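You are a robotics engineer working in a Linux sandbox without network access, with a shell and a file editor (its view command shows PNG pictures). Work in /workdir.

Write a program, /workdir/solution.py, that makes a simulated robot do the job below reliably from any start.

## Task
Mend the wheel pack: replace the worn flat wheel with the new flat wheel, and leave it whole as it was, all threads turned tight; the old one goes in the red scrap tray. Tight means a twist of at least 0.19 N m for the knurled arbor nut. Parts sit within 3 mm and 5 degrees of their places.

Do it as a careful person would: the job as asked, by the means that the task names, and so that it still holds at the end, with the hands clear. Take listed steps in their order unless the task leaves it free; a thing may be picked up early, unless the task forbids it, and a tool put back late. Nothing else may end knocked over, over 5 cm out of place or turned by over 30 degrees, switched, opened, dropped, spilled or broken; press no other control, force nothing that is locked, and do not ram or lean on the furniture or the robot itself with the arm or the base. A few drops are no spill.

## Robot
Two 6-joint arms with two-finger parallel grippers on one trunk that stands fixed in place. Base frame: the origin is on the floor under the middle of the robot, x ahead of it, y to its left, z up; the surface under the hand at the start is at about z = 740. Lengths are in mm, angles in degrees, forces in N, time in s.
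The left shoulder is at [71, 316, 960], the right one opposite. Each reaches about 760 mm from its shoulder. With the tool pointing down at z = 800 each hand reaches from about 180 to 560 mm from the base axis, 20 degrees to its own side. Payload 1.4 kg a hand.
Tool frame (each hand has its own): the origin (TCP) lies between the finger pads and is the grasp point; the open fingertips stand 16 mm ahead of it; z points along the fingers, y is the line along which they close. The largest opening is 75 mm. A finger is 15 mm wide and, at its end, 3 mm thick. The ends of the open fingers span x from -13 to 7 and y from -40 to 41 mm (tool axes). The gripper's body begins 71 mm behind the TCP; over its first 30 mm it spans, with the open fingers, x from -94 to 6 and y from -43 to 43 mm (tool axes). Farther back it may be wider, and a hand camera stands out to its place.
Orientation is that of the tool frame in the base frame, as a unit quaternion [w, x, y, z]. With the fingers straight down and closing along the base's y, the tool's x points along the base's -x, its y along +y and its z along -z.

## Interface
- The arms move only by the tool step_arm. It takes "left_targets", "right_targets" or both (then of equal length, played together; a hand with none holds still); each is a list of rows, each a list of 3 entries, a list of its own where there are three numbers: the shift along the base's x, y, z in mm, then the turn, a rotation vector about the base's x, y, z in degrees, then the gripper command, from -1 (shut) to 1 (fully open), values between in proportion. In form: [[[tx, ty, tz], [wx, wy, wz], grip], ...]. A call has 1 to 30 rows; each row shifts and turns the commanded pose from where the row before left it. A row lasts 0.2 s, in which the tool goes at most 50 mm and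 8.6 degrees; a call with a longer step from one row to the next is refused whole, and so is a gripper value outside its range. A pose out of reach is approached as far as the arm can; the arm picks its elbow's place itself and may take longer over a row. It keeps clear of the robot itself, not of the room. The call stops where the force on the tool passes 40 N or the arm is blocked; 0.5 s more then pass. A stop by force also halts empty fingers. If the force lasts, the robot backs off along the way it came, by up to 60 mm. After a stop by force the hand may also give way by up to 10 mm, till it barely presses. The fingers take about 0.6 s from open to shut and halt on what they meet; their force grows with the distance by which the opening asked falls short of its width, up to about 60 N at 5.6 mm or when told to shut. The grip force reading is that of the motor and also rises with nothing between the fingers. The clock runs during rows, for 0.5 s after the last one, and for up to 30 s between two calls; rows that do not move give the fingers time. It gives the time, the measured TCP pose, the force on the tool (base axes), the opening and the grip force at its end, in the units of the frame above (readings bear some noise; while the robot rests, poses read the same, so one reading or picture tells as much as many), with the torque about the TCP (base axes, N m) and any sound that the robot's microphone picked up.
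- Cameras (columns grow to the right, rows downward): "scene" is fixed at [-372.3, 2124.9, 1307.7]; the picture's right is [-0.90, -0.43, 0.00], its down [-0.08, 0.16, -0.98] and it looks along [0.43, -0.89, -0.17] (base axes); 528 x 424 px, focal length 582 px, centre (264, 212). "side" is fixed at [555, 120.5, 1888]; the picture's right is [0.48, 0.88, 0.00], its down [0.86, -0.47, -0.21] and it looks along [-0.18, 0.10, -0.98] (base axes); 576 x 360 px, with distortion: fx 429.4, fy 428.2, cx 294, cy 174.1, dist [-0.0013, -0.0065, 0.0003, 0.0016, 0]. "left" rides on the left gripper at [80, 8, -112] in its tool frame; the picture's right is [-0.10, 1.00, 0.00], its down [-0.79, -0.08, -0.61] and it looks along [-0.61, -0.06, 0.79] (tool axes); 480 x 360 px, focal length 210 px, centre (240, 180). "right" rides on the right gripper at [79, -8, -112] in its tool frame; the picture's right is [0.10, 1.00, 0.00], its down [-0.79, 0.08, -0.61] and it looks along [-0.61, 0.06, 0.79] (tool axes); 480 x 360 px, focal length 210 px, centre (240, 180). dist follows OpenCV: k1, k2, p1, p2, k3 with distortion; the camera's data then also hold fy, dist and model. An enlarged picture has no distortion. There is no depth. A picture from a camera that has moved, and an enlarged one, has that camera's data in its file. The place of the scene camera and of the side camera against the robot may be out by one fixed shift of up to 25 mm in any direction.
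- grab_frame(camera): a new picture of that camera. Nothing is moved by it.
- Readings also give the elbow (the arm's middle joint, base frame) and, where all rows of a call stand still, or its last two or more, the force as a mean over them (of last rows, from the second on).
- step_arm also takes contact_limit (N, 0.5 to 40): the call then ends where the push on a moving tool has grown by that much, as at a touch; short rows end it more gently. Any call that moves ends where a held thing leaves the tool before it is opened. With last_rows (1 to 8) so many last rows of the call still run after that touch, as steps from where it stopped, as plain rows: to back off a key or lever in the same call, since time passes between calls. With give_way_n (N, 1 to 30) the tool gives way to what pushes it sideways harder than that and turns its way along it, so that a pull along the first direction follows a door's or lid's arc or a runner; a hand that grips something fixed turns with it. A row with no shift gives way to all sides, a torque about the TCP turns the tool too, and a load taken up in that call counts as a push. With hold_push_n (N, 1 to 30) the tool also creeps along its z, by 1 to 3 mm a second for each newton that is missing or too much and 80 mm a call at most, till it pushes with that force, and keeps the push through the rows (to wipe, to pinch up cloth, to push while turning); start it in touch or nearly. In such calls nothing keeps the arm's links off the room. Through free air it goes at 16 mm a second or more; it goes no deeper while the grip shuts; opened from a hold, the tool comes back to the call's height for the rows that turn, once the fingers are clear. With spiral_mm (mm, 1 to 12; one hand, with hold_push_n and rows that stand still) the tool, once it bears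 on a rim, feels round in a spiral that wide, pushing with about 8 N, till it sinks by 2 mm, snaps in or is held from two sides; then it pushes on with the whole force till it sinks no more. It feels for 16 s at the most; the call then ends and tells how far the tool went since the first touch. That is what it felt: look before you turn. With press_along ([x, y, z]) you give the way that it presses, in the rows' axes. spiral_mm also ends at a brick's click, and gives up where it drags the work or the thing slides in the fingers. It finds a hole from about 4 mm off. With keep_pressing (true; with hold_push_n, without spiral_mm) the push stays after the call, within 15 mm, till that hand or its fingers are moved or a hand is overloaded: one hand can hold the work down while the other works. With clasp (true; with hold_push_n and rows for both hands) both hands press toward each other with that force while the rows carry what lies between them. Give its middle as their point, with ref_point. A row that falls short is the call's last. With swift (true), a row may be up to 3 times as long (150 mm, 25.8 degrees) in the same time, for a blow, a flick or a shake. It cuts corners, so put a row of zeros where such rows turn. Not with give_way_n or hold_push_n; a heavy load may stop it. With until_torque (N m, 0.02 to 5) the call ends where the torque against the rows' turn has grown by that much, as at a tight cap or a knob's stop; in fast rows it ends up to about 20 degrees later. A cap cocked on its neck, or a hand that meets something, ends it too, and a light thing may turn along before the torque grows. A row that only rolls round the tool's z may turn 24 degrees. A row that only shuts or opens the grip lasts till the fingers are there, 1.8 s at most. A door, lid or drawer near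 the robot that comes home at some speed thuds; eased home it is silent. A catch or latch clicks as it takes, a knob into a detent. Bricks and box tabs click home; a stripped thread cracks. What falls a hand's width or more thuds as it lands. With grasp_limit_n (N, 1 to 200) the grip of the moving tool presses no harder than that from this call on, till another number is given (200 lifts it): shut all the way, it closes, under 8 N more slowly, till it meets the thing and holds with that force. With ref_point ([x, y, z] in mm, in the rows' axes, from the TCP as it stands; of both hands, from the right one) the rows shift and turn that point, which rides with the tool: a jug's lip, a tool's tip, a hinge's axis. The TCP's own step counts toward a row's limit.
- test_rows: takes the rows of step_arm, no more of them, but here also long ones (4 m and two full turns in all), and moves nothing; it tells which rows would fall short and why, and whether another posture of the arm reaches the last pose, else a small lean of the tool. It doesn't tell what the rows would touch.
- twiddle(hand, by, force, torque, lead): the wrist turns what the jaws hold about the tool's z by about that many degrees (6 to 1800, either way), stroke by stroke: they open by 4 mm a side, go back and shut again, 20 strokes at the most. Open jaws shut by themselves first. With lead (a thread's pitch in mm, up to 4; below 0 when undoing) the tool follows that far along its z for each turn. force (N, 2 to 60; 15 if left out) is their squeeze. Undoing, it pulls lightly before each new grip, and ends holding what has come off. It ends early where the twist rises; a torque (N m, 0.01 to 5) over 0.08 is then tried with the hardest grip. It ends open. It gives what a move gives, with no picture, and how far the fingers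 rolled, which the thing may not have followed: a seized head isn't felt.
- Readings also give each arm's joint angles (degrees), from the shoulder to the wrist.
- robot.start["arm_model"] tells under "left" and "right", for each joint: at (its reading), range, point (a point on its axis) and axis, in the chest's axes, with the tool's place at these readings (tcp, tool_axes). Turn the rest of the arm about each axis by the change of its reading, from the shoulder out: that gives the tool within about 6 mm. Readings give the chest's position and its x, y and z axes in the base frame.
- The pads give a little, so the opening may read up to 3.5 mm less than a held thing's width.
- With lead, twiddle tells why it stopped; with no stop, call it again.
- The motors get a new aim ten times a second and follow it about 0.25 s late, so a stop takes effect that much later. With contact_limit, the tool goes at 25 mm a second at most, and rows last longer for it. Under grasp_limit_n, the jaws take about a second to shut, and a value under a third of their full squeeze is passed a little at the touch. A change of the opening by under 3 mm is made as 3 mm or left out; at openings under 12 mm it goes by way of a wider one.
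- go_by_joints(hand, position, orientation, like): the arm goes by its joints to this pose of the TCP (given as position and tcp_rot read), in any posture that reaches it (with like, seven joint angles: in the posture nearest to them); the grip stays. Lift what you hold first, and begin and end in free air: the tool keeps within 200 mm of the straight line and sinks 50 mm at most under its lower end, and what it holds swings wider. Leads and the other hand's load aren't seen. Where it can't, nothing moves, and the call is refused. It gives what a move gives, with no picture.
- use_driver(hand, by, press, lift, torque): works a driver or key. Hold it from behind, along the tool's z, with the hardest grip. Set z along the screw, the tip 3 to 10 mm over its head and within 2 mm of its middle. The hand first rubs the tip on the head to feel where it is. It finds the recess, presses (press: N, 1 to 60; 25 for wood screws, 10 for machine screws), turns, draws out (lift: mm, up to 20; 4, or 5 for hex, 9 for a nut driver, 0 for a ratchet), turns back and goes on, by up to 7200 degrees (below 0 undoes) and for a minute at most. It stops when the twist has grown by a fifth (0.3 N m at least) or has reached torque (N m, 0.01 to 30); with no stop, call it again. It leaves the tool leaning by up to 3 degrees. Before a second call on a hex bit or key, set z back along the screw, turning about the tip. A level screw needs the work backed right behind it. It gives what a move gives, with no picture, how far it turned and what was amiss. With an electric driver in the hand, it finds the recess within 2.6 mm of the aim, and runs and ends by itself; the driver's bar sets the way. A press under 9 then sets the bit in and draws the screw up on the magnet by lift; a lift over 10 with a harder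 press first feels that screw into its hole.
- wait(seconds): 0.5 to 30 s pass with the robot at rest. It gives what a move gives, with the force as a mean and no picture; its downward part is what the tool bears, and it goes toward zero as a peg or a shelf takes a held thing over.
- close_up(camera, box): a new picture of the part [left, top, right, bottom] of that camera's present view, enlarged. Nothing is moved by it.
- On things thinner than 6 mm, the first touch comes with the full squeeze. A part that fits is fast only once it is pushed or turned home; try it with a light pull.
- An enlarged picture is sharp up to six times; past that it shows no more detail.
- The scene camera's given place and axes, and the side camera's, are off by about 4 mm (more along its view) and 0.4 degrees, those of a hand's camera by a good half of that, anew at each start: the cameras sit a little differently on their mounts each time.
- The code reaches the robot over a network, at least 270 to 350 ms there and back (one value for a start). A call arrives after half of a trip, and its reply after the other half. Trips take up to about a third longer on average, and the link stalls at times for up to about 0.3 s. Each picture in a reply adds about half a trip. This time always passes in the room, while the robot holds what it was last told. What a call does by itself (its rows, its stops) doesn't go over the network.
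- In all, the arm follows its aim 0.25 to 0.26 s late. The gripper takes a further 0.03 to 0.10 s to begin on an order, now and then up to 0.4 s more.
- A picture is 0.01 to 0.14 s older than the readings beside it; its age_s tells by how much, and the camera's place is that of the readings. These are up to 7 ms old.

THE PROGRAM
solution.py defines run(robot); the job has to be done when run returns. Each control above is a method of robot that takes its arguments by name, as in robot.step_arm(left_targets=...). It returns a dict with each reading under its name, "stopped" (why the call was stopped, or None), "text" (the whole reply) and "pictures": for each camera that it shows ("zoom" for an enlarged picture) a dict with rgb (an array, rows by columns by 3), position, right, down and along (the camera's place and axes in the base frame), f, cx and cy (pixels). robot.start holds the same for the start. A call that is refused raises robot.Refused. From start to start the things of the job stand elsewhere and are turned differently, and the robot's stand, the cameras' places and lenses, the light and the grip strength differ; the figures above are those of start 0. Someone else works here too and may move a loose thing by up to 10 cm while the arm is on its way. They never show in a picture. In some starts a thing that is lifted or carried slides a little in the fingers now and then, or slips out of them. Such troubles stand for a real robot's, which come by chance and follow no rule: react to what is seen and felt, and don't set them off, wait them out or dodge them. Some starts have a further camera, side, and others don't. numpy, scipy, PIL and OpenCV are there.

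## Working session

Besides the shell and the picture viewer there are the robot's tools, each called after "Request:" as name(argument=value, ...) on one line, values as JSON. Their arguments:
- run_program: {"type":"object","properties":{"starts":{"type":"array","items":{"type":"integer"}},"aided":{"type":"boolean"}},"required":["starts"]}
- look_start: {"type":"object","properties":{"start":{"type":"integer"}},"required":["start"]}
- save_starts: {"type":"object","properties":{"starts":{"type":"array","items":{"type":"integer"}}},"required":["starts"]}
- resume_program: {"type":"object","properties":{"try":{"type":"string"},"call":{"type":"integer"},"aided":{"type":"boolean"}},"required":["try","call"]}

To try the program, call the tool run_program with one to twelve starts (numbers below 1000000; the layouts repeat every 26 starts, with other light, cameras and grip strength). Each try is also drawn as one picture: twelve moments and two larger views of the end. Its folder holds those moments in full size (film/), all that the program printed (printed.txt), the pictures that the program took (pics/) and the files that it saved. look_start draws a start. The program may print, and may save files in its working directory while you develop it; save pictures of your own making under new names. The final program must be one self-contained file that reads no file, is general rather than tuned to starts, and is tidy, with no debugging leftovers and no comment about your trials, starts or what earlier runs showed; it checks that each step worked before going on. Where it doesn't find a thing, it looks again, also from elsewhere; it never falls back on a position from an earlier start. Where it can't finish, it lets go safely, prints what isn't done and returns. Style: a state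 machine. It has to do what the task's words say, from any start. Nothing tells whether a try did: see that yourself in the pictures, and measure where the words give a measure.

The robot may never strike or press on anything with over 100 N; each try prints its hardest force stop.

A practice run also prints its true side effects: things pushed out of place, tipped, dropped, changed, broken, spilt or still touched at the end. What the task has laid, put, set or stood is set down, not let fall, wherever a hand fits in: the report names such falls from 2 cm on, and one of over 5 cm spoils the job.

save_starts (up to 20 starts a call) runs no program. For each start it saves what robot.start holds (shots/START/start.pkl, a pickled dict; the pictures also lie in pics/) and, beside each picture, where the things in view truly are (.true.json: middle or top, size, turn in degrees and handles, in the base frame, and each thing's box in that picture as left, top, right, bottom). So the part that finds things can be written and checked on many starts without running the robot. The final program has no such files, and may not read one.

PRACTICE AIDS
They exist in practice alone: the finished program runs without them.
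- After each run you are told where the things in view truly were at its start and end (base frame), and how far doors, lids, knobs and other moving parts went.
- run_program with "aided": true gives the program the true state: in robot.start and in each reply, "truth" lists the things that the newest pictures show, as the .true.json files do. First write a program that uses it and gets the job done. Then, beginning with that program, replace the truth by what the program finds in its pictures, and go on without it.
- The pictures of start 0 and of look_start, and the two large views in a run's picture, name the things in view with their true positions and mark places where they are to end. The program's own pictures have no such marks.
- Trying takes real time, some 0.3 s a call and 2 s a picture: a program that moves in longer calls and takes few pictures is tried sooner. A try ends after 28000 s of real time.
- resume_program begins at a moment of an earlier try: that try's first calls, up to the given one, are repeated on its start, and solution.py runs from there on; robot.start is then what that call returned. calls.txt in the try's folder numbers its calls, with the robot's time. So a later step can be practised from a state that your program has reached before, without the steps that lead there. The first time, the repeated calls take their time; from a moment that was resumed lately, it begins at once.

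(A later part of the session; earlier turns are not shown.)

```bash
cd /workdir && cat src/30_vision.py src/35_table.py
```

```text
# --------------------------------------------------------------------------
# Vision: a shape's pose is found by laying its edges on those of a picture.
# --------------------------------------------------------------------------

GOOD_FIT = 0.58
# Cross-sections of a finger in tool axes: z, least x, greatest x, thickness.
FINGER = [(13, -5.5, 5.5, 3), (-15, -30, 6.5, 7.5), (-71, -84, 7.5, 31)]


class View:
    """A picture of a hand camera, with the hand's readings beside it."""

    def __init__(self, picture, tool, opening, camera=None):
        self.rgb = np.asarray(picture["rgb"], np.uint8)
        self.height, self.width = self.rgb.shape[:2]
        self.f = float(picture["f"])
        self.centre = np.array([picture["cx"], picture["cy"]], float) - 0.5
        axes = np.array([picture["right"], picture["down"], picture["along"]], float).T
        self.camera = pose(picture["position"], Rotation.from_matrix(axes).as_matrix()) if camera is None else camera
        self.tool, self.opening = tool, opening
        self.tone = cv2.GaussianBlur(self.rgb.astype(np.float32) + 25, (0, 0), 0.8)
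        self.clear = self.clear_of_fingers()

    def pixels(self, points):
        """Where points given in the camera's axes lie in the picture."""
        return self.centre + self.f * points[..., :2] / np.maximum(points[..., 2:], 1.0)

    def project(self, points):
        return self.pixels(apply(inverse(self.camera), points))

    def clear_of_fingers(self):
        mask = np.ones((self.height, self.width), np.uint8)
        half = self.opening / 2
        solids = [[(x, y, z) for x in (-94, 12) for y in (-70, 70) for z in (-68, -110)]]
        for side in (-1, 1):
            for pair in zip(FINGER, FINGER[1:]):
                solids.append([(x, side * y, z + 1.5) for z, x0, x1, thick in pair
                               for x in (x0 - 1, x1 + 1) for y in (half - 1.5, half + thick + 2)])
        for solid in solids:
            corners = np.clip(self.project(apply(self.tool, solid)), -9000, 9000)
            cv2.fillConvexPoly(mask, cv2.convexHull(corners.astype(np.int32)), 0)
        mask[:3] = mask[-3:] = mask[:, :3] = mask[:, -3:] = 0
        return mask.astype(bool)

    def is_clear(self, uv):
        u = np.clip(np.rint(uv[..., 0]), 0, self.width - 1).astype(int)
        v = np.clip(np.rint(uv[..., 1]), 0, self.height - 1).astype(int)
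        return self.clear[v, u]

    def outline(self, shape, T, others):
        """The edge points of shape, at T in the camera's axes, that this picture can show."""
        eye = inverse(T)[:3, 3]
        points, tangents = shape.edges(eye, np.clip(5 * norm(eye) / self.f, 1.0, 4.0))
        P = apply(T, points)
        keep = self.is_clear(self.pixels(P)) & (P[:, 2] > 20)
        for other, where in others:
            back = inverse(where) @ self.camera
            keep &= ~other.hides(apply(back, P), back[:3, 3], 1.0)
        return points[keep], tangents[keep]

    def normals(self, T, points, tangents):
        P = apply(T, points)
        uv = self.pixels(P)
        along = unit(self.pixels(apply(T, points + 0.05 * tangents)) - uv)
        return P, uv, np.c_[-along[:, 1], along[:, 0]]

    def steps_across(self, uv, normal, reach):
        """Edges met along each normal: their offsets in pixels and their clearness from 0 to 1."""
        s = np.arange(-reach - 2, reach + 3, dtype=float)
        along = np.c_[normal[:, 1], -normal[:, 0]]
        line = uv[:, None] + s[None, :, None] * normal[:, None]
        profile = 0
        for k in (-3, -1.5, 0, 1.5, 3):
            at = (line + k * along[:, None]).astype(np.float32)
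            profile = profile + cv2.remap(self.tone, at, None, cv2.INTER_LINEAR, borderMode=cv2.BORDER_REPLICATE) / 5
        g = norm(profile[:, 2:] - profile[:, :-2], axis=2) / 2
        a, b, c = g[:, :-2], g[:, 1:-1], g[:, 2:]
        peak = (b > a) & (b >= c) & self.is_clear(line[:, 2:-2])
        offset = s[2:-2] + np.clip(0.5 * (c - a) / np.maximum(2 * b - a - c, 1e-6), -0.5, 0.5)
        contrast = norm(np.log(profile[:, 3:-1] / profile[:, 1:-3]), axis=2) / 2
        return offset, peak * contrast ** 2 / (contrast ** 2 + 0.05 ** 2)

    def refine(self, shape, T, prior, others, reaches, sway, slack):
        """Pulls the pose T onto the edges nearby. sway and slack are the doubt about prior's axes and place."""
        for reach in reaches:
            points, tangents = self.outline(shape, T, others)
            if len(points) < 20:
                break
            _, uv0, normal = self.normals(T, points, tangents)
            offset, strength = self.steps_across(uv0, normal, reach)
            rows = np.arange(len(points))
            for width in np.array([0.5, 0.4, 0.3, 0.25]) * reach:
                P = apply(T, points)
                gap = offset - np.sum((self.pixels(P) - uv0) * normal, 1)[:, None]
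                pull = strength * np.exp(-0.5 * (gap / width) ** 2)
                best = pull.argmax(1)
                error, weight = gap[rows, best], pull[rows, best] / max(width, 1.5) ** 2
                g = self.f / P[:, 2:] * np.c_[normal, -np.sum(normal * P[:, :2], 1) / P[:, 2]]
                J = np.c_[g, np.radians(np.cross(P - T[:3, 3], g))]
                stiffness = np.repeat([slack ** -2.0, sway ** -2.0], 3)
                off = np.r_[prior[:3, 3] - T[:3, 3], turn_vector(prior[:3, :3] @ T[:3, :3].T)]
                step = np.linalg.solve((J.T * weight) @ J + np.diag(stiffness), J.T @ (weight * error) + stiffness * off)
                T = pose(T[:3, 3] + step[:3], turn(step[3:]) @ T[:3, :3])
        return T

    def support(self, shape, T, others, play=0.4):
        """The share of the shape's edges that the picture bears out, to within about play (mm)."""
        points, tangents = self.outline(shape, T, others)
        if len(points) < 20:
            return 0.0
        P, uv, normal = self.normals(T, points, tangents)
        width = max(1.0, play * self.f / P[:, 2].mean())
        offset, strength = self.steps_across(uv, normal, int(2 * width) + 2)
        return float((strength * np.exp(-0.5 * (offset / width) ** 2)).max(1).mean())

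    def edge_maps(self):
        """Half-size maps of how clearly an edge of each of eight directions passes nearby."""
        small = np.log(cv2.resize(self.tone, None, fx=0.5, fy=0.5, interpolation=cv2.INTER_AREA))
        gx, gy = (cv2.Sobel(small, cv2.CV_32F, *d, scale=0.125) for d in ((1, 0), (0, 1)))
        xx, yy, xy = (gx * gx).sum(2), (gy * gy).sum(2), (gx * gy).sum(2)
        direction = 0.5 * np.arctan2(2 * xy, xx - yy)
        strength = (xx + yy) / (xx + yy + 0.1 ** 2) * self.clear[::2, ::2][:len(xx), :xx.shape[1]]
        maps = np.array([strength * np.cos(direction - k * np.pi / 8) ** 8 for k in range(8)])
        return np.array([cv2.GaussianBlur(m, (0, 0), 1.0) for m in maps - maps.mean(0)])

    def candidates(self, shape, T, others, span, count):
        """The likeliest poses within span (mm, across the line of sight) of T."""
        points, tangents = self.outline(shape, T, others)
        if len(points) < 20:
            return []
        middle = apply(T, points).mean(0)
        n = int(np.clip(span * self.f / middle[2] / 2, 3, 60))
        pad = 2 * n + 40
        maps = np.pad(self.edge_maps(), ((0, 0), (pad, pad), (pad, pad)))
        every = max(1, len(points) // 250)
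        found = []
        for roll in (-4, 0, 4):
            for scale in (0.94, 1.0, 1.06):
                S = pose(middle * (scale - 1), turn(unit(middle) * roll)) @ T
                _, uv, normal = self.normals(S, points[::every], tangents[::every])
                bins = np.rint(np.arctan2(normal[:, 1], normal[:, 0]) * 8 / np.pi).astype(int) % 8
                cells = np.clip(np.rint(uv / 2 - 0.25), -30, [self.width / 2 + 30, self.height / 2 + 30]).astype(int) + pad
                score = sum(maps[k, v - n:v + n + 1, u - n:u + n + 1] for k, (u, v) in zip(bins, cells))
                peaks = np.argwhere(score == ndimage.maximum_filter(score, 7))
                for v, u in sorted(peaks, key=lambda p: -score[tuple(p)])[:2]:
                    aim = middle + np.array([u - n, v - n, 0]) * 2 * middle[2] / self.f
                    found.append((score[v, u], pose(rotation=turn_onto(middle, aim)) @ S))
        return [S for _, S in sorted(found, key=lambda c: -c[0])[:count]]

    def find(self, shape, guess, span=0.0, others=(), sway=4.0, slack=20.0):
        """The pose of shape near guess, and how well the picture bears it out."""
        prior = squared(inverse(self.camera) @ guess)
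        starts = [prior] + (self.candidates(shape, prior, others, span, 4) if span else [])
        fits = [self.refine(shape, T, prior, others, (12, 8, 5, 3), sway, max(slack, span)) for T in starts]
        scores = [self.support(shape, T, others) for T in fits]
        best = int(np.argmax(scores))
        return self.camera @ fits[best], scores[best]

    def colour(self, name):
        """Which pixels have this colour."""
        hue, saturation, value = cv2.split(cv2.cvtColor(self.rgb.astype(np.float32) / 255, cv2.COLOR_RGB2HSV))
        woody = (hue > 22) & (hue < 55) & (saturation > 0.25) & self.clear
        wood = [np.median(c[woody]) for c in (hue, saturation, value)] if woody.mean() > 0.03 else (35, 0.5, 0.75)
        if name == "wood":
            return (np.abs(hue - wood[0]) < 13) & (saturation > 0.55 * wood[1]) & (value > 0.45 * wood[2])
        if name == "dark":
            return (value < 0.55 * wood[2]) & (saturation * value < 0.16)
        low, high, least = {"red": (-25, 14, 0.35), "brown": (8, wood[0] - 6, 0.3),
                            "green": (80, 175, 0.22), "blue": (190, 240, 0.35)}[name]
        return ((hue - low) % 360 < high - low) & (saturation > least) & (value > 0.1)

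    def sample(self, mask, points, others=()):
        """Whether each point shows in the mask, and whether it shows in the picture at all."""
        uv = self.project(points)
        shown = self.is_clear(uv) & (apply(inverse(self.camera), points)[:, 2] > 20)
        for other, where in others:
            back = inverse(where)
            shown &= ~other.hides(apply(back, points), apply(back, self.camera[:3, 3]), 3.0)
        u, v = np.rint(uv[shown]).astype(int).T
        hit = np.zeros(len(points), bool)
        hit[shown] = mask[v, u]
        return hit, shown

    def has_colour(self, thing, T, others=()):
        inner, outer, level = thing.band
        hit, shown = self.sample(self.colour(thing.colour), around(T, 0.35 * inner + 0.65 * outer, level, level), others)
        return hit.sum() >= 0.4 * shown.sum()


# --------------------------------------------------------------------------
# A map of the table: where it is bare, and how high things stand on it.
# --------------------------------------------------------------------------

class TableMap:
    CELL = 4.0
    CORNER = np.array([120.0, -760.0])
    SIZE = (200, 380)

    def __init__(self):
        self.xy = self.CORNER + self.CELL * np.moveaxis(np.indices(self.SIZE), 0, -1)
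        self.bare = np.zeros(self.SIZE, bool)
        self.seen = np.zeros(self.SIZE, bool)

    def lay_out(self, view, colour, level, others):
        """The cells that show this colour at this height over the table, and those in view."""
        points = np.c_[self.xy.reshape(-1, 2), np.full(self.bare.size, TABLE + level)]
        hit, shown = view.sample(view.colour(colour), points, others)
        shown &= norm(points - view.camera[:3, 3], axis=1) < 2.6 * (view.camera[2, 3] - TABLE)
        return (hit & shown).reshape(self.SIZE), shown.reshape(self.SIZE)

    def update(self, sights):
        """Redraws what these views show. Each comes with the things that block its sight."""
        layers = [self.lay_out(view, "wood", 0, others) for view, others in sights]
        bare, seen = np.any([hit for hit, _ in layers], 0), np.any([shown for _, shown in layers], 0)
        cluttered = ndimage.binary_opening(seen & ~bare, np.ones((3, 3)))
        self.bare = np.where(seen, ~cluttered, self.bare)
        self.seen |= seen

    def distance(self, place):
        return norm(self.xy - place[:2], axis=2)

    def at(self, layer, points):
        cells = np.clip(np.rint((points[..., :2] - self.CORNER) / self.CELL), 0, np.array(self.SIZE) - 1).astype(int)
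        return layer[cells[..., 0], cells[..., 1]]

    def vacate(self, place, radius):
        """Marks as bare the place from which a thing was taken."""
        self.bare |= (self.distance(place) < radius) & self.top()

    def top(self):
        """The cells of the table's top, bare or not."""
        top = np.zeros(self.SIZE, np.uint8)
        patches, count = ndimage.label(ndimage.binary_opening(self.bare, iterations=3))
        if count:
            largest = patches == np.bincount(patches[patches > 0]).argmax()
            cv2.fillConvexPoly(top, cv2.convexHull(np.argwhere(largest)[:, ::-1].astype(np.int32)), 1)
        return top.astype(bool)

    def room(self, things):
        """Each cell's distance from the nearest thing or edge of the table."""
        room = ndimage.distance_transform_edt(self.bare) * self.CELL
        for thing, T in things:
            room = np.minimum(room, self.distance(T[:3, 3]) - max(thing.radius, 35))
        return room

    def heights(self, things, without=None):
        """How high things stand over and near each cell. An unknown thing counts as the taller, the wider it is."""
        unknown = self.seen & ~self.bare & ndimage.binary_erosion(self.top(), iterations=4)
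        for thing, T in things:
            unknown &= self.distance(T[:3, 3]) > thing.radius + 20
        unknown = ndimage.binary_opening(unknown, np.ones((5, 5)))
        heights = unknown * np.maximum(65, 2 * self.CELL * ndimage.distance_transform_edt(unknown))
        for thing, T in things:
            if thing is without:
                continue
            local = (self.xy - T[:2, 3]) @ T[:2, :2]
            for _, high, r_low, r_high, _ in thing.cones:
                heights = np.maximum(heights, high * (norm(local, axis=2) < max(r_low, r_high)))
            for low, high in thing.boxes:
                heights = np.maximum(heights, high[2] * np.all((local > low[:2] - 2) & (local < high[:2] + 2), 2))
        return cv2.dilate(heights.astype(np.float32), cv2.getStructuringElement(cv2.MORPH_ELLIPSE, (7, 7)))

    def likely_places(self, view, thing, others):
        """The places where the view shows a band of the thing's colour and size, the likeliest first."""
        inner, outer, level = thing.band
        hit, shown = self.lay_out(view, thing.colour, level, others)
        n = int((outer + 30) / self.CELL)
        r = norm(np.indices((2 * n + 1, 2 * n + 1)) - n, axis=0) * self.CELL

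        def share(low, high):
            ring = ((r >= low) & (r <= high)).astype(np.float32)
            hits, cells = (cv2.filter2D(m.astype(np.float32), -1, ring, borderType=cv2.BORDER_CONSTANT) for m in (hit, shown))
            return hits / np.maximum(cells, 0.5 * ring.sum() + 1)

        score = share(inner - 3, outer + 3) - share(outer + 14, outer + 28) - share(0, inner - 16)
        peaks = np.argwhere((score == ndimage.maximum_filter(score, 15)) & (score > 0.1))
        places = []
        for cell in sorted(map(tuple, peaks), key=lambda c: -score[c]):
            if all(norm(self.xy[cell] - other) > 30 for other in places):
                places.append(self.xy[cell])
        return places
```

```bash
cd /workdir && cat src/40_hand.py
```

```text
# --------------------------------------------------------------------------
# One arm with its gripper and camera.
# --------------------------------------------------------------------------

FULL_OPENING = 75.0
FINGERTIP = np.array([5.5, 0.0, 13.0])
# Points on the underside of the fingers, the gripper's body and the camera, in tool axes.
FINGER_POINTS = np.array([(x, side * y, z) for side in (-1, 1) for z, back, y in
                          ((13, -6, 31), (-15, -30, 36), (-45, -55, 48), (-71, -94, 58), (-71, -94, 20))
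                          for x in np.linspace(back, 6, 4)])
CAMERA_POINTS = np.array([(x, y, z) for x, z in ((40, -112), (70, -98), (98, -104), (116, -126)) for y in (-26, 0, 26)])


class Setback(Exception):
    """A step didn't work. The job takes stock and tries again."""


class Arm:
    """Tells from the arm's model which poses it reaches."""

    STRAIGHTEST_ELBOW = 24.0

    def __init__(self, model, chest):
        self.home, self.limits = np.array(model["at"], float), np.array(model["range"], float)
        self.points, self.axes = apply(chest, model["point"]), np.array(model["axis"], float) @ chest[:3, :3].T
        self.tool = squared(chest @ pose(model["tcp"], np.array(model["tool_axes"], float).T))
        self.moving = [i for i, axis in enumerate(self.axes) if norm(axis) > 0.5]
        self.base = self.points[0]

    def forward(self, angles):
        """The tool's pose, and how it changes with each joint."""
        T, hinges = np.eye(4), []
        for i in self.moving:
            hinges.append((T[:3, :3] @ self.axes[i], apply(T, self.points[i])))
            R = turn(unit(self.axes[i]) * (angles[i] - self.home[i]))
            T = T @ pose(self.points[i] - R @ self.points[i], R)
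        T = T @ self.tool
        axes, points = (np.array(column) for column in zip(*hinges))
        return T, np.c_[np.cross(axes, T[:3, 3] - points), 200 * axes].T

    def margin(self, goal):
        """The degrees that the tightest joint has left at this pose; below 0 where it is out of reach."""
        angles = np.array([0.0, 40, 0, 90, 50, 90, 0])
        for _ in range(25):
            T, J = self.forward(angles)
            error = np.r_[goal[:3, 3] - T[:3, 3], 200 * cv2.Rodrigues(goal[:3, :3] @ T[:3, :3].T)[0].ravel()]
            if norm(error) < 0.3:
                left = np.minimum(angles - self.limits[:, 0], self.limits[:, 1] - angles)[self.moving]
                return min(left.min(), angles[3] - self.STRAIGHTEST_ELBOW)
            step = np.degrees(np.linalg.solve(J.T @ J + 25 * np.eye(len(self.moving)), J.T @ error))
            angles[self.moving] += step * min(1.0, 25 / np.abs(step).max())
            angles = np.clip(angles, self.limits[:, 0], self.limits[:, 1])
        return -1.0


class Hand:
    """Poses here are the readings corrected by what the hand's camera last showed."""

    def __init__(self, robot, side):
        start = robot.start
        self.robot, self.side = robot, side
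        self.arm = Arm(start["arm_model"][side], pose(start["chest position"], np.array(start["chest axes"], float).T))
        self.outward = 1.0 if side == "left" else -1.0
        self.shift, self.twist = np.zeros(3), np.eye(3)
        self.jaws = FULL_OPENING
        self.part = self.in_hand = None
        self.note(start)
        self.aim = self.read
        self.lens = View(start["pictures"][side], self.read, self.opening)
        self.mount = inverse(self.read) @ self.lens.camera

    def note(self, reply):
        w, x, y, z = reply[self.side + "_tcp_rot"]
        self.read = pose(reply[self.side + "_position"], Rotation.from_quat([x, y, z, w]).as_matrix())
        self.opening = reply[self.side + "_grip_width"]
        self.torque = np.array(reply[self.side + "_torque"], float)

    def corrected(self, T):
        return pose(T[:3, 3] + self.shift, self.twist @ T[:3, :3])

    @property
    def pose(self):
        return self.corrected(self.read)

    @property
    def lag(self):
        """How far the tool stands from where it was told to go."""
        return self.read[:3, 3] - self.aim[:3, 3]

    @property
    def load(self):
        """The held part with its pose, as a list of the things that block the camera's sight."""
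        return [(self.part, self.pose @ self.in_hand)] if self.part else []

    def margin(self, goal):
        return self.arm.margin(pose(goal[:3, 3] - self.shift, self.twist.T @ goal[:3, :3]))

    def bearing(self, place):
        return np.degrees(np.arctan2(place[1] - self.arm.base[1], place[0] - self.arm.base[0]))

    def underside(self):
        points = [FINGER_POINTS, CAMERA_POINTS]
        if self.part:
            points += [around(self.in_hand, share * self.part.radius, 0, 0) for share in (0.5, 1.0)]
        return np.vstack(points)

    def trim(self, seen, known):
        """Corrects the readings so that a thing seen at one pose lies at its known one."""
        true = squared(known @ inverse(seen) @ self.pose)
        self.shift, self.twist = true[:3, 3] - self.read[:3, 3], true[:3, :3] @ self.read[:3, :3].T

    def level_by(self, seen):
        """Corrects the readings by a thing that lies flat on the table, and gives that thing's pose."""
        R, tool = turn_onto(seen[:3, 2], UP), self.pose[:3, 3]
        known = standing(tool + R @ (seen[:3, 3] - tool)) @ pose(rotation=R @ seen[:3, :3])
        self.trim(seen, known)
        return known

    def row(self, shift=(0, 0, 0), rotation=(0, 0, 0)):
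        return [[float(s) for s in shift], [float(r) for r in rotation], 2 * self.jaws / FULL_OPENING - 1]

    def send(self, rows, **options):
        """Plays the rows. Tells whether the twist that was asked for ended them."""
        for first in range(0, len(rows), 30):
            batch = rows[first:first + 30]
            reply = self.robot.step_arm(**{self.side + "_targets": batch}, **options)
            self.note(reply)
            for shift, rotation, _ in batch:
                self.aim = pose(self.aim[:3, 3] + shift, turn(rotation) @ self.aim[:3, :3])
            stopped = reply["stopped"] or ("out of reach" if "out of reach" in reply["text"] else None)
            if stopped:
                self.aim = self.read
            if self.part and (self.opening < 25 or "left the tool" in (stopped or "")):
                raise Setback(f"the {self.part.name} slipped out of the {self.side} hand")
            if stopped and "until_torque" in options and "torque" in stopped:
                return True
            if stopped:
                raise Setback(f"the {self.side} hand didn't get there: {stopped}")
        return False

    def move(self, *goals, step=30.0, swing=8.5, first=0, fine=False, **options):
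        """Goes through the goals on straight lines, after first rows in which only the jaws move.

        A fine move also makes up for the lag that friction has left.
        """
        rows, here = [self.row()] * first, self.corrected(self.aim)
        if fine:
            here = shifted(here, np.clip(0.7 * self.lag, -1.2, 1.2))
        for goal in goals:
            shift = goal[:3, 3] - here[:3, 3]
            rotation = self.twist.T @ turn_vector(goal[:3, :3] @ here[:3, :3].T)
            n = int(max(1, np.ceil(norm(shift) / step), np.ceil(norm(rotation) / swing)))
            rows += [self.row(shift / n, rotation / n)] * n
            here = goal
        return self.send(rows, **options)

    def shut(self, force):
        """Shuts the jaws. Tells whether they hold something as wide as a hub."""
        self.jaws = 0.0
        self.send([self.row()] * 2, grasp_limit_n=force)
        return 33 < self.opening < 43

    def let_go(self, opening):
        self.part, self.jaws = None, opening
        self.send([self.row()] * 2)

    def look(self, points=None, border=0.0):
        """A picture, enlarged round these points if any are given."""
        if points is None:
            picture = self.robot.grab_frame(camera=self.side)["pictures"][self.side]
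        else:
            size = np.array([self.lens.width, self.lens.height])
            P = apply(inverse(self.pose @ self.mount), points)
            uv = np.clip(self.lens.pixels(np.vstack([P - [border, border, 0], P + [border, border, 0]])), 0, size)
            half = size / 2 * np.clip((np.ptp(uv, axis=0) / size).max(), 1 / 6, 1)
            middle = np.clip((uv.min(0) + uv.max(0)) / 2, half, size - half)
            box = [int(round(c)) for c in np.r_[middle - half, middle + half]]
            picture = self.robot.close_up(camera=self.side, box=box)["pictures"]["zoom"]
        return View(picture, self.pose, self.opening, self.pose @ self.mount)

    def look_at(self, shape, guess, span):
        points, _ = shape.edges((inverse(guess) @ self.pose @ self.mount)[:3, 3], 6.0)
        return self.look(apply(guess, points), span + 2)

    def find_own_fingers(self):
        """Learns how the camera sits on its mount from where it sees the fingertips."""
        half = self.opening / 2 + 12
        view = self.look(apply(self.pose, [(5, y, z) for y in (-half, half) for z in (-25, 24)]))
        view.clear[3:-3, 3:-3] = True
        seen, support = view.find(fingers_at(self.opening), self.pose, span=7, sway=0.2, slack=3)
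        if support < 0.65 or norm(seen[:3, 3] - self.pose[:3, 3]) > 14:
            return False
        self.mount = inverse(seen) @ view.camera
        return True

    def study_load(self):
        """Measures how the part sits in the fingers."""
        for span in (5, 14):
            guess = self.pose @ self.in_hand
            seen, support = self.look_at(self.part, guess, span).find(self.part, guess, span, sway=span)
            if support > GOOD_FIT:
                self.in_hand = inverse(self.pose) @ seen
                return
        raise Setback(f"the {self.part.name} can't be made out in the fingers")
```

```bash
cd /workdir && cat src/50_job.py src/90_run.py
```

```text
# --------------------------------------------------------------------------
# The job. Each state is a method that does one step, checks it and gives
# the next state.
# --------------------------------------------------------------------------

READY_OPENING = 56.0
CARRY_GRIP = 50.0
NUT_GRIP = 30.0
LEAN = 18.0
NUT_LEAN = 14.0
STEEPEST_FOR_ARBOR = 27.0
TIGHT = 0.19
TIGHTEN_TO = 0.45
MOST_SETBACKS = 14


def grip_on(part, T, heading, lean):
    """The tool's pose for gripping the hub of a part that lies at T."""
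    R = attitude(heading, lean)
    behind = np.interp(lean, [LEAN, 45], [4.0, 0.0])
    tip = UP * part.grip_level - turn([0, 0, heading]) @ [behind, 0, 0]
    return unspun(T) @ pose(tip - R @ FINGERTIP, R)


def holding_at(hand, T, heading):
    """The tool's pose that brings the held part upright to the place of T, with this heading."""
    R = turn_onto(hand.in_hand[:3, 2], -UP)
    R = FINGERS_DOWN @ R
    R = turn([0, 0, heading - heading_of(pose(rotation=R))]) @ R
    return pose(T[:3, 3] - R @ hand.in_hand[:3, 3], R)


def heading_of(T):
    return np.degrees(np.arctan2(-T[0, 1], T[1, 1]))


class Job:
    def __init__(self, robot):
        self.robot = robot
        self.hands = [Hand(robot, "left"), Hand(robot, "right")]
        self.main = self.hands[0]       # the hand that works at the arbor
        self.table = TableMap()
        self.stand = None               # the stand's pose
        self.stack = list(WORN_PACK)    # the parts on the arbor, lowest first
        self.places = {}                # the poses of the loose things on the table
        self.calibrated = set()
        self.scrapped = self.tight = self.inspected = False
        self.setbacks = 0

    def run(self):
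        state = self.survey
        while state:
            try:
                state = state()
            except (Setback, self.robot.Refused) as setback:
                print(f"{state.__name__}: {setback}")
                self.setbacks += 1
                state = self.recover if self.setbacks <= MOST_SETBACKS else self.give_up

    # ---- States ----------------------------------------------------------

    def survey(self):
        """Finds the pack, the tray and every part that should lie on the table, and maps the table."""
        for hand in self.hands:
            self.withdraw(hand)
            if hand not in self.calibrated:
                self.calibrate(hand)
        if self.stand is None:
            self.stand = self.search(stand_with(self.stack))
            self.main = min(self.hands, key=lambda h: norm(h.arm.base[:2] - self.stand[:2, 3]))
        for thing in [TRAY] + self.loose_parts():
            if thing not in self.places:
                self.places[thing] = self.search(thing)
        self.map_table()
        return self.plan

    def plan(self):
        hand = self.carrier()
        if hand and hand.part is WORN and self.heading_for(hand, self.places[TRAY], TRAY) is not None:
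            return self.scrap
        if hand:
            return self.slip_on if hand is self.main and hand.part is self.next_on_arbor() else self.set_down
        if WORN in self.stack:
            return self.unscrew if NUT in self.stack else self.pull_off
        if NUT in self.stack and not self.tight:
            return self.screw_on
        return self.pick_up if self.loose_parts() else self.inspect

    def unscrew(self):
        """Turns the nut off, stroke by stroke, till a light pull lifts it."""
        hand, (start, end) = self.main, self.stroke()
        self.go_over_arbor(start, NUT_LEAN)
        hand.move(self.grip_on_arbor(self.top_level(), start, NUT_LEAN), step=10)
        for _ in range(int(10 * 360 / (end - start))):
            level = self.top_level()
            self.turn_nut(level, start, end)
            if level > ARBOR_TOP - 3.5:
                hand.move(shifted(hand.pose, UP * 6), step=2)
                if hand.lag[2] > -2.5:
                    self.lift_off(level + 6, inverse(self.grip_on_arbor(0, end, NUT_LEAN)) @ self.on_arbor(0))
                    return self.plan
                hand.move(hand.pose)
            self.swing_back(level + PITCH * (end - start) / 360, end, start)
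        raise Setback("the nut doesn't come off")

    def pull_off(self):
        """Lifts the topmost part off the arbor."""
        hand, heading = self.main, self.main.bearing(self.stand[:3, 3])
        self.go_over_arbor(heading, LEAN)
        level = self.top_level()
        grip = self.grip_on_arbor(level, heading, LEAN)
        hand.move(shifted(grip, UP * 3), step=12)
        self.close_in(hand, lambda: self.grip_on_arbor(self.top_level(), heading, LEAN))
        if not hand.shut(CARRY_GRIP):
            raise Setback(f"no hold on the {self.stack[-1].name}")
        self.lift_off(level, inverse(grip) @ self.on_arbor(level))
        return self.plan

    def set_down(self):
        """Lays the held part on the table: where the other hand reaches it too, if that has to carry it on."""
        hand = self.carrier()
        part, other = hand.part, self.other(hand)
        shared = hand is not self.main or part is WORN
        for _ in range(4):
            choice = (shared and self.free_place(hand, other)) or self.free_place(hand)
            if not choice:
                raise Setback(f"no room for the {part.name}")
            place, heading = choice
            self.travel(hand, holding_at(hand, standing(place, 50), heading))
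            if self.is_bare(hand, place):
                break
        else:
            raise Setback(f"no bare place for the {part.name}")
        hand.study_load()
        self.places[part] = self.lay(hand, standing(place), heading)
        self.relocate(hand, part, 12)
        return self.plan

    def scrap(self):
        """Lays the worn wheel in the middle of the tray."""
        hand = self.carrier()
        heading = self.heading_for(hand, self.places[TRAY], TRAY)
        short = turn([0, 0, heading]) @ [-45, 0, 70]
        self.travel(hand, holding_at(hand, shifted(self.places[TRAY], short), heading))
        hand.study_load()
        tray = self.relocate(hand, TRAY, 25)
        hand.move(holding_at(hand, shifted(tray, UP * 45), heading))
        tray = self.relocate(hand, TRAY, 10)
        self.places[WORN] = self.lay(hand, shifted(tray, UP * TRAY_FLOOR), heading)
        self.check_scrapped(hand)
        return self.plan

    def pick_up(self):
        """Takes the part that is due from the table, with the hand that needs it if that one reaches it."""
        part = self.next_from_table()
        hand, heading, lean = self.choose_grip(part)
        hand.jaws = READY_OPENING
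        self.travel(hand, shifted(grip_on(part, self.places[part], heading, lean), UP * 35))
        hand.move(shifted(grip_on(part, self.relocate(hand, part, 30), heading, lean), UP * 18))
        hand.move(shifted(grip_on(part, self.relocate(hand, part, 8), heading, lean), UP * 2), step=8)
        self.close_in(hand, lambda: grip_on(part, self.relocate(hand, part, 6), heading, lean))
        if not hand.shut(CARRY_GRIP):
            raise Setback(f"no hold on the {part.name}")
        place = self.places.pop(part)
        hand.part, hand.in_hand = part, inverse(grip_on(part, place, heading, lean)) @ place
        self.table.vacate(place[:3, 3], part.radius + 15)
        hand.move(shifted(hand.pose, UP * 25), step=8)
        hand.study_load()
        return self.plan

    def slip_on(self):
        """Lines the held part up with the arbor and lowers it to its seat; the nut goes onto the thread's tip."""
        hand, part = self.main, self.main.part
        heading = self.stroke()[1] if part is NUT else hand.bearing(self.stand[:3, 3])
        seat = ARBOR_TOP - 1 if part is NUT else top_of(self.stack)
        self.travel(hand, holding_at(hand, self.on_arbor(ARBOR_TOP + 16), heading))
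        self.sight_stand(self.stack, 20)
        for _ in range(4):
            self.line_up(ARBOR_TOP + 4, heading)
            if part is not NUT:
                self.line_up(SHOULDER + 3, heading)
            if self.push_down(seat, heading):
                break
        else:
            raise Setback(f"the {part.name} doesn't go onto the arbor")
        if part is NUT:
            return self.start_thread
        self.stack.append(part)
        hand.move(hand.pose)
        hand.let_go(READY_OPENING)
        hand.move(shifted(hand.pose, UP * 15), step=10)
        if self.top_level() > seat + 1.5:
            raise Setback(f"the {part.name} isn't on its seat")
        return self.plan

    def start_thread(self):
        """Gives the nut, still held, its first stroke, pressing lightly and keeping it over the arbor."""
        hand, (end, start) = self.main, self.stroke()
        for a, b in zip(np.linspace(start, end, 4), np.linspace(start, end, 4)[1:]):
            headings = np.linspace(a, b, int(np.ceil((a - b) / 8)) + 1)
            hand.move(*[holding_at(hand, self.on_arbor(ARBOR_TOP - 5), h) for h in headings])
            self.sight_stand(self.stack, 6)
            hand.study_load()
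        self.stack.append(NUT)
        hand.move(hand.pose)
        hand.let_go(READY_OPENING)
        self.top_level()
        return self.screw_on

    def screw_on(self):
        """Runs the nut down its thread till it is near its seat."""
        hand, (end, start) = self.main, self.stroke()
        lead, seat = PITCH * (start - end) / 360, top_of(self.stack[:-1])
        self.go_over_arbor(start, NUT_LEAN)
        hand.move(self.grip_on_arbor(self.top_level(), start, NUT_LEAN), step=10)
        for _ in range(int(10 * 360 / (start - end))):
            level = self.top_level()
            if level < seat + lead + 1.0:
                return self.tighten
            self.turn_nut(level, start, end)
            self.swing_back(level - lead, end, start)
        raise Setback("the nut doesn't run down its thread")

    def tighten(self):
        return None

    def inspect(self):
        return None

    def recover(self):
        return None

    def give_up(self):
        return None

    # ---- What is where ---------------------------------------------------

    def other(self, hand):
        return self.hands[1 - self.hands.index(hand)]

    def carrier(self):
        return next((hand for hand in self.hands if hand.part), None)

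    def loose_parts(self):
        """The parts that are neither on the arbor, in a hand nor scrapped."""
        taken = self.stack + [hand.part for hand in self.hands] + [WORN] * self.scrapped
        return [part for part in MENDED_PACK + [WORN] if part not in taken]

    def next_on_arbor(self):
        return None if WORN in self.stack or NUT in self.stack else MENDED_PACK[len(self.stack)]

    def next_from_table(self):
        """The worn wheel is scrapped at once if the tray's hand reaches it, else after the pack is mended."""
        if not self.scrapped and (not self.next_on_arbor() or self.grip_for(self.tray_hand(), WORN, self.places[WORN])):
            return WORN
        return self.next_on_arbor()

    def tray_hand(self):
        return min(self.hands, key=lambda hand: norm(hand.arm.base[:2] - self.places[TRAY][:2, 3]))

    def things(self):
        fixed = [] if self.stand is None else [(stand_with(self.stack), self.stand)]
        return fixed + list(self.places.items())

    def blockers(self, hand, thing):
        """What may stand between the hand's camera and this thing."""
        return hand.load + [(other, T) for other, T in self.things() if other.name != thing.name]

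    # ---- Looking ---------------------------------------------------------

    def lookouts(self, hand):
        """Poses from which the hand's camera overlooks the table. The hand rests in the first."""
        for x, y, z, heading, lean in ((300, 320, 1020, -12, 24), (330, 220, 1010, -35, 22), (300, 380, 1010, 20, 18),
                                       (420, 260, 1000, -10, 26), (260, 280, 1000, -10, 5)):
            yield pose([x, hand.outward * y, z], attitude(hand.outward * heading, lean))

    def calibrate(self, hand):
        for lookout in self.lookouts(hand):
            self.travel(hand, lookout)
            if hand.find_own_fingers():
                self.calibrated.add(hand)
                return
        raise Setback(f"the {hand.side} camera doesn't show its fingers")

    def map_table(self):
        for hand in self.hands:
            self.withdraw(hand)
        self.table.update([(hand.look(), hand.load + self.things()) for hand in self.hands])

    def search(self, thing):
        """Looks for a thing all over the table, from one lookout after another."""
        for lookouts in zip(*(self.lookouts(hand) for hand in self.hands)):
            leads = []
            for hand, lookout in zip(self.hands, lookouts):
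                self.travel(hand, lookout, alone=False)
                places = self.table.likely_places(hand.look(), thing, self.blockers(hand, thing))
                leads += [(rank, norm(place - hand.arm.base[:2]), hand, place) for rank, place in enumerate(places[:3])]
            for _, _, hand, place in sorted(leads, key=lambda lead: lead[:2]):
                seen = self.recognise(hand, thing, standing(place), 35, any_turn=True)
                if seen is not None:
                    return hand.level_by(seen) if thing.boxes else seen
        raise Setback(f"the {thing.name} is nowhere to be seen")

    def recognise(self, hand, thing, guess, span, any_turn=False):
        """The pose of the thing near guess, or None if it isn't there."""
        view, others = hand.look_at(thing, guess, span), self.blockers(hand, thing)
        turns = range(0, 180, 12) if any_turn and thing.boxes else [0]
        fits = [view.find(thing, guess @ pose(rotation=turn([0, 0, a])), span, others) for a in turns]
        seen = max(fits, key=lambda fit: fit[1])[0]
        seen, support = view.find(thing, seen, min(span, 8), others)
        if support > GOOD_FIT and tilt(seen) < 25 and abs(seen[2, 3] - TABLE) < 60 and view.has_colour(thing, seen, others):
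            return seen
        return None

    def relocate(self, hand, thing, span):
        """Looks anew at a thing on the table. One that has left its place is forgotten, to be searched for."""
        seen = self.recognise(hand, thing, self.places[thing], span)
        if seen is None and span < 25:
            seen = self.recognise(hand, thing, self.places[thing], 25)
        if seen is None:
            del self.places[thing]
            raise Setback(f"the {thing.name} isn't where it was")
        self.places[thing] = hand.level_by(seen) if tilt(seen) < 7 else seen
        return self.places[thing]

    def is_bare(self, hand, place):
        """Whether the table shows bare round the held part as it hovers over this place."""
        hit, shown = self.table.lay_out(hand.look(), "wood", 0, hand.load + self.things())
        clutter = ndimage.binary_opening(shown & ~hit, np.ones((3, 3)))
        if not (clutter & (self.table.distance(place) < max(hand.part.radius, 35) + 8)).any():
            return True
        self.table.bare &= ~clutter
        return False

    def check_scrapped(self, hand):
        wheel = self.recognise(hand, WORN, self.places.pop(WORN), 15)
        tray = self.recognise(hand, TRAY, self.places[TRAY], 10)
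        if wheel is None or tray is None or norm((inverse(tray) @ wheel)[:3, 3] - UP * TRAY_FLOOR) > 30:
            raise Setback("the worn wheel doesn't show in the tray")
        self.scrapped = True

    def sight_stand(self, parts, span, others=()):
        """Corrects the main hand's readings by the stand with these parts on it. Gives the view."""
        hand, shape = self.main, stand_with(parts)
        for width in (span, 30):
            view = hand.look_at(stand_with(self.stack), self.stand, width)
            seen, support = view.find(shape, self.stand, width, hand.load + list(others), sway=2.0)
            if support > GOOD_FIT:
                hand.trim(seen, self.stand)
                view.camera = hand.pose @ hand.mount
                return view
        raise Setback("the pack doesn't look as it should")

    def top_level(self):
        """The height over the table at which the topmost part sits on the arbor."""
        part, seat = self.stack[-1], top_of(self.stack[:-1])
        levels = np.arange(seat - 2, (ARBOR_TOP if part is NUT else seat + 3) + 2, 0.2)
        view = self.sight_stand(self.stack[:-1] if part is NUT else self.stack, 8,
                                [(NUT, self.on_arbor(z)) for z in (seat, ARBOR_TOP) if part is NUT])
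        scores = [view.support(part, inverse(view.camera) @ self.on_arbor(z), (), 0.9) for z in levels]
        if max(scores) < GOOD_FIT:
            raise Setback(f"the {part.name} doesn't show on the arbor")
        return levels[np.argmax(scores)]

    # ---- Choosing places and grips ---------------------------------------

    def headroom(self, goal, heights):
        """How far the fingers and the camera stay above the things on the table at this pose."""
        fingers, camera = apply(goal, FINGER_POINTS), apply(goal, CAMERA_POINTS)
        under = self.table.at(heights, fingers)
        gaps = np.r_[(fingers[:, 2] - under)[under > 0], camera[:, 2] - self.table.at(heights, camera)]
        return gaps.min() - TABLE

    def suits(self, hand, goal, heights, spare):
        return (self.headroom(goal, heights) > spare and hand.margin(goal) > spare
                and hand.margin(shifted(goal, UP * 50)) > spare / 2)

    def grip_for(self, hand, part, T, steepest=50.0, heights=None):
        """The heading and the least lean with which the hand can grip the part at T, or None."""
        if norm(T[:2, 3] - hand.arm.base[:2]) > 520 + 4 * steepest:
            return None
        if heights is None:
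            heights = self.table.heights(self.things(), without=part)
        for spare in (14, 4):
            for lean in np.arange(NUT_LEAN if part is NUT else LEAN, steepest + 1, 3):
                for swerve in (0, 15, -15, 30, -30, 50, -50, 75, -75):
                    heading = hand.bearing(T[:3, 3]) + swerve
                    if self.suits(hand, grip_on(part, T, heading, lean), heights, spare):
                        return heading, lean
        return None

    def choose_grip(self, part):
        needs = self.tray_hand() if part is WORN else self.main
        for hand, steepest in ((needs, STEEPEST_FOR_ARBOR), (self.other(needs), 50), (needs, 50)):
            grip = self.grip_for(hand, part, self.places[part], steepest)
            if grip:
                return (hand, *grip)
        del self.places[part]
        raise Setback(f"the {part.name} is out of reach")

    def heading_for(self, hand, T, without=None, heights=None):
        """A heading with which the hand can lay its part at T, or None."""
        if heights is None:
            heights = self.table.heights(self.things(), without)
        for swerve in (0, 15, -15, 30, -30, 50, -50):
            heading = hand.bearing(T[:3, 3]) + swerve
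            if self.suits(hand, holding_at(hand, T, heading), heights, 12):
                return heading
        return None

    def free_place(self, hand, taker=None):
        """A bare place for the held part, and the heading to lay it with. The taker has to reach it too."""
        part, things = hand.part, self.things()
        spare = self.table.room(things) - max(part.radius, 35)
        heights = self.table.heights(things)
        wish = np.array([400.0, 0.0]) if taker else hand.arm.base[:2] + [380, hand.outward * 130]
        cost = (self.table.distance(wish) - 4 * np.minimum(spare, 40))[::4, ::4]
        usable = (spare > 18)[::4, ::4]
        for place in self.table.xy[::4, ::4][usable][np.argsort(cost[usable])][:120]:
            if taker and not self.grip_for(taker, part, standing(place), STEEPEST_FOR_ARBOR - 3, heights):
                continue
            heading = self.heading_for(hand, standing(place), heights=heights)
            if heading is not None:
                return place, heading
        return None

    # ---- Moving ----------------------------------------------------------

    def withdraw(self, hand):
        self.travel(hand, next(self.lookouts(hand)), alone=False)

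    def travel(self, hand, goal, alone=True):
        """Goes up, across above whatever stands between, and down to the goal. The other hand makes way first."""
        if alone:
            self.withdraw(self.other(hand))
        start = hand.pose
        rotation = turn_vector(goal[:3, :3] @ start[:3, :3].T)
        way = goal[:3, 3] - start[:3, 3]
        if norm(way) < 25 and norm(rotation) < 8 and goal[2, 3] > TABLE + 220:
            return
        heights, underside = np.minimum(self.table.heights(self.things()), 150), hand.underside()
        cruise = min(start[2, 3], goal[2, 3])
        for share in np.linspace(0, 1, 40):
            points = apply(pose(start[:3, 3] + share * way * [1, 1, 0], turn(share * rotation) @ start[:3, :3]), underside)
            cruise = max(cruise, start[2, 3] + 18 + (TABLE + self.table.at(heights, points) - points[:, 2]).max())
        corners = [self.within_reach(hand, shifted(T, UP * (cruise - T[2, 3]))) for T in (start, goal) if cruise > T[2, 3]]
        hand.move(*corners, goal, step=25 if hand.part else 35)

    def within_reach(self, hand, T):
        """T, drawn toward the shoulder as far as it takes to reach it."""
        inward = unit((hand.arm.base - T[:3, 3]) * [1, 1, 0])
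        return next((shifted(T, inward * d) for d in range(0, 120, 6) if hand.margin(shifted(T, inward * d)) > 1), T)

    def close_in(self, hand, sight_grip):
        """Looks and corrects till the open jaws stand round the hub."""
        for _ in range(5):
            grip = sight_grip()
            off = grip[:3, 3] - hand.pose[:3, 3]
            if norm(off[:2]) < 1.6 and abs(off[2]) < 1.0:
                return
            if norm(off) > 10:
                break
            hand.move(grip, fine=True)
        if norm(off) > 3.5:
            raise Setback("the jaws don't get round the hub")

    def lay(self, hand, T, heading):
        """Lowers the held part at T till it bears, lets go and lifts the hand. Gives the part's pose."""
        hand.move(holding_at(hand, shifted(T, UP * 14), heading), step=12)
        for depth in range(2, 28, 5):
            hand.move(holding_at(hand, shifted(T, -UP * depth), heading), step=4)
            if hand.lag[2] > 3:
                break
        else:
            raise Setback(f"the {hand.part.name} meets nothing to rest on")
        hand.move(shifted(hand.pose, -UP))
        laid = hand.pose @ hand.in_hand
        hand.let_go(READY_OPENING)
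        hand.move(shifted(hand.pose, UP * 30), step=12)
        return laid

    # ---- Work at the arbor -----------------------------------------------

    def on_arbor(self, level):
        return standing(self.stand[:3, 3], level)

    def grip_on_arbor(self, level, heading, lean):
        return grip_on(self.stack[-1], self.on_arbor(level), heading, lean)

    def go_over_arbor(self, heading, lean):
        self.main.jaws = READY_OPENING
        level = ARBOR_TOP + 26 if NUT in self.stack else ARBOR_TOP
        self.travel(self.main, self.grip_on_arbor(level, heading, lean))

    def lift_off(self, level, in_hand):
        """Draws the gripped part, now at this level, up and clear of the arbor."""
        hand = self.main
        hand.part, hand.in_hand = self.stack.pop(), in_hand
        hand.move(shifted(hand.pose, UP * (ARBOR_TOP + 12 - level)), step=6, grasp_limit_n=CARRY_GRIP)
        hand.study_load()
        self.sight_stand(self.stack, 8)

    def line_up(self, level, heading):
        """Brings the held part onto the arbor's axis at this level."""
        hand = self.main
        for attempt in range(5):
            hand.move(holding_at(hand, self.on_arbor(level), heading), step=5, fine=attempt > 0)
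            hand.study_load()
            self.sight_stand(self.stack, 6)
            held = hand.pose @ hand.in_hand
            if norm(held[:2, 3] - self.stand[:2, 3]) < 0.8 + 0.15 * attempt and tilt(held) < 1.5:
                return

    def push_down(self, seat, heading):
        """Lowers the held part along the arbor. Tells whether it got to the seat."""
        hand = self.main
        level = (hand.pose @ hand.in_hand)[2, 3] - TABLE
        for _ in range(7):
            aim = max(seat - 3, level - (12 if level > SHOULDER - 3 else 22))
            hand.move(holding_at(hand, self.on_arbor(aim), heading), step=3)
            hand.study_load()
            self.sight_stand(self.stack, 6)
            level = (hand.pose @ hand.in_hand)[2, 3] - TABLE
            if level < seat + 1.5:
                return True
        return False

    def stroke(self):
        """The least and the greatest heading at which the main hand reaches the nut."""
        hand, bearing = self.main, self.main.bearing(self.stand[:3, 3])
        ends = []
        for way in (-1, 1):
            reach = 30
            while reach < 95 and all(hand.margin(grip_on(NUT, self.on_arbor(level), bearing + way * (reach + 5), NUT_LEAN)) > 3
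                                     for level in (SHOULDER, ARBOR_TOP + 30)):
                reach += 5
            ends.append(bearing + way * reach)
        return ends

    def arc(self, level, start, end, rise, swing):
        """Grips on the nut from one heading to another."""
        shares = np.linspace(0, 1, int(np.ceil(abs(end - start) / swing)) + 1)[1:]
        return [self.grip_on_arbor(level + s * rise, start + s * (end - start), NUT_LEAN) for s in shares]

    def grip_nut(self, level, heading):
        self.main.move(self.grip_on_arbor(level, heading, NUT_LEAN))
        if not self.main.shut(NUT_GRIP):
            raise Setback("no hold on the nut")

    def turn_nut(self, level, start, end):
        self.grip_nut(level, start)
        self.main.move(*self.arc(level, start, end, PITCH * (end - start) / 360, 8.3))

    def swing_back(self, level, start, end):
        """Opens the jaws and takes them round the nut for the next stroke."""
        self.main.jaws = READY_OPENING + 6
        self.main.move(*self.arc(level, start, end, 0, 14), swing=20, first=1, swift=True)


def run(robot):
    Job(robot).run()
```

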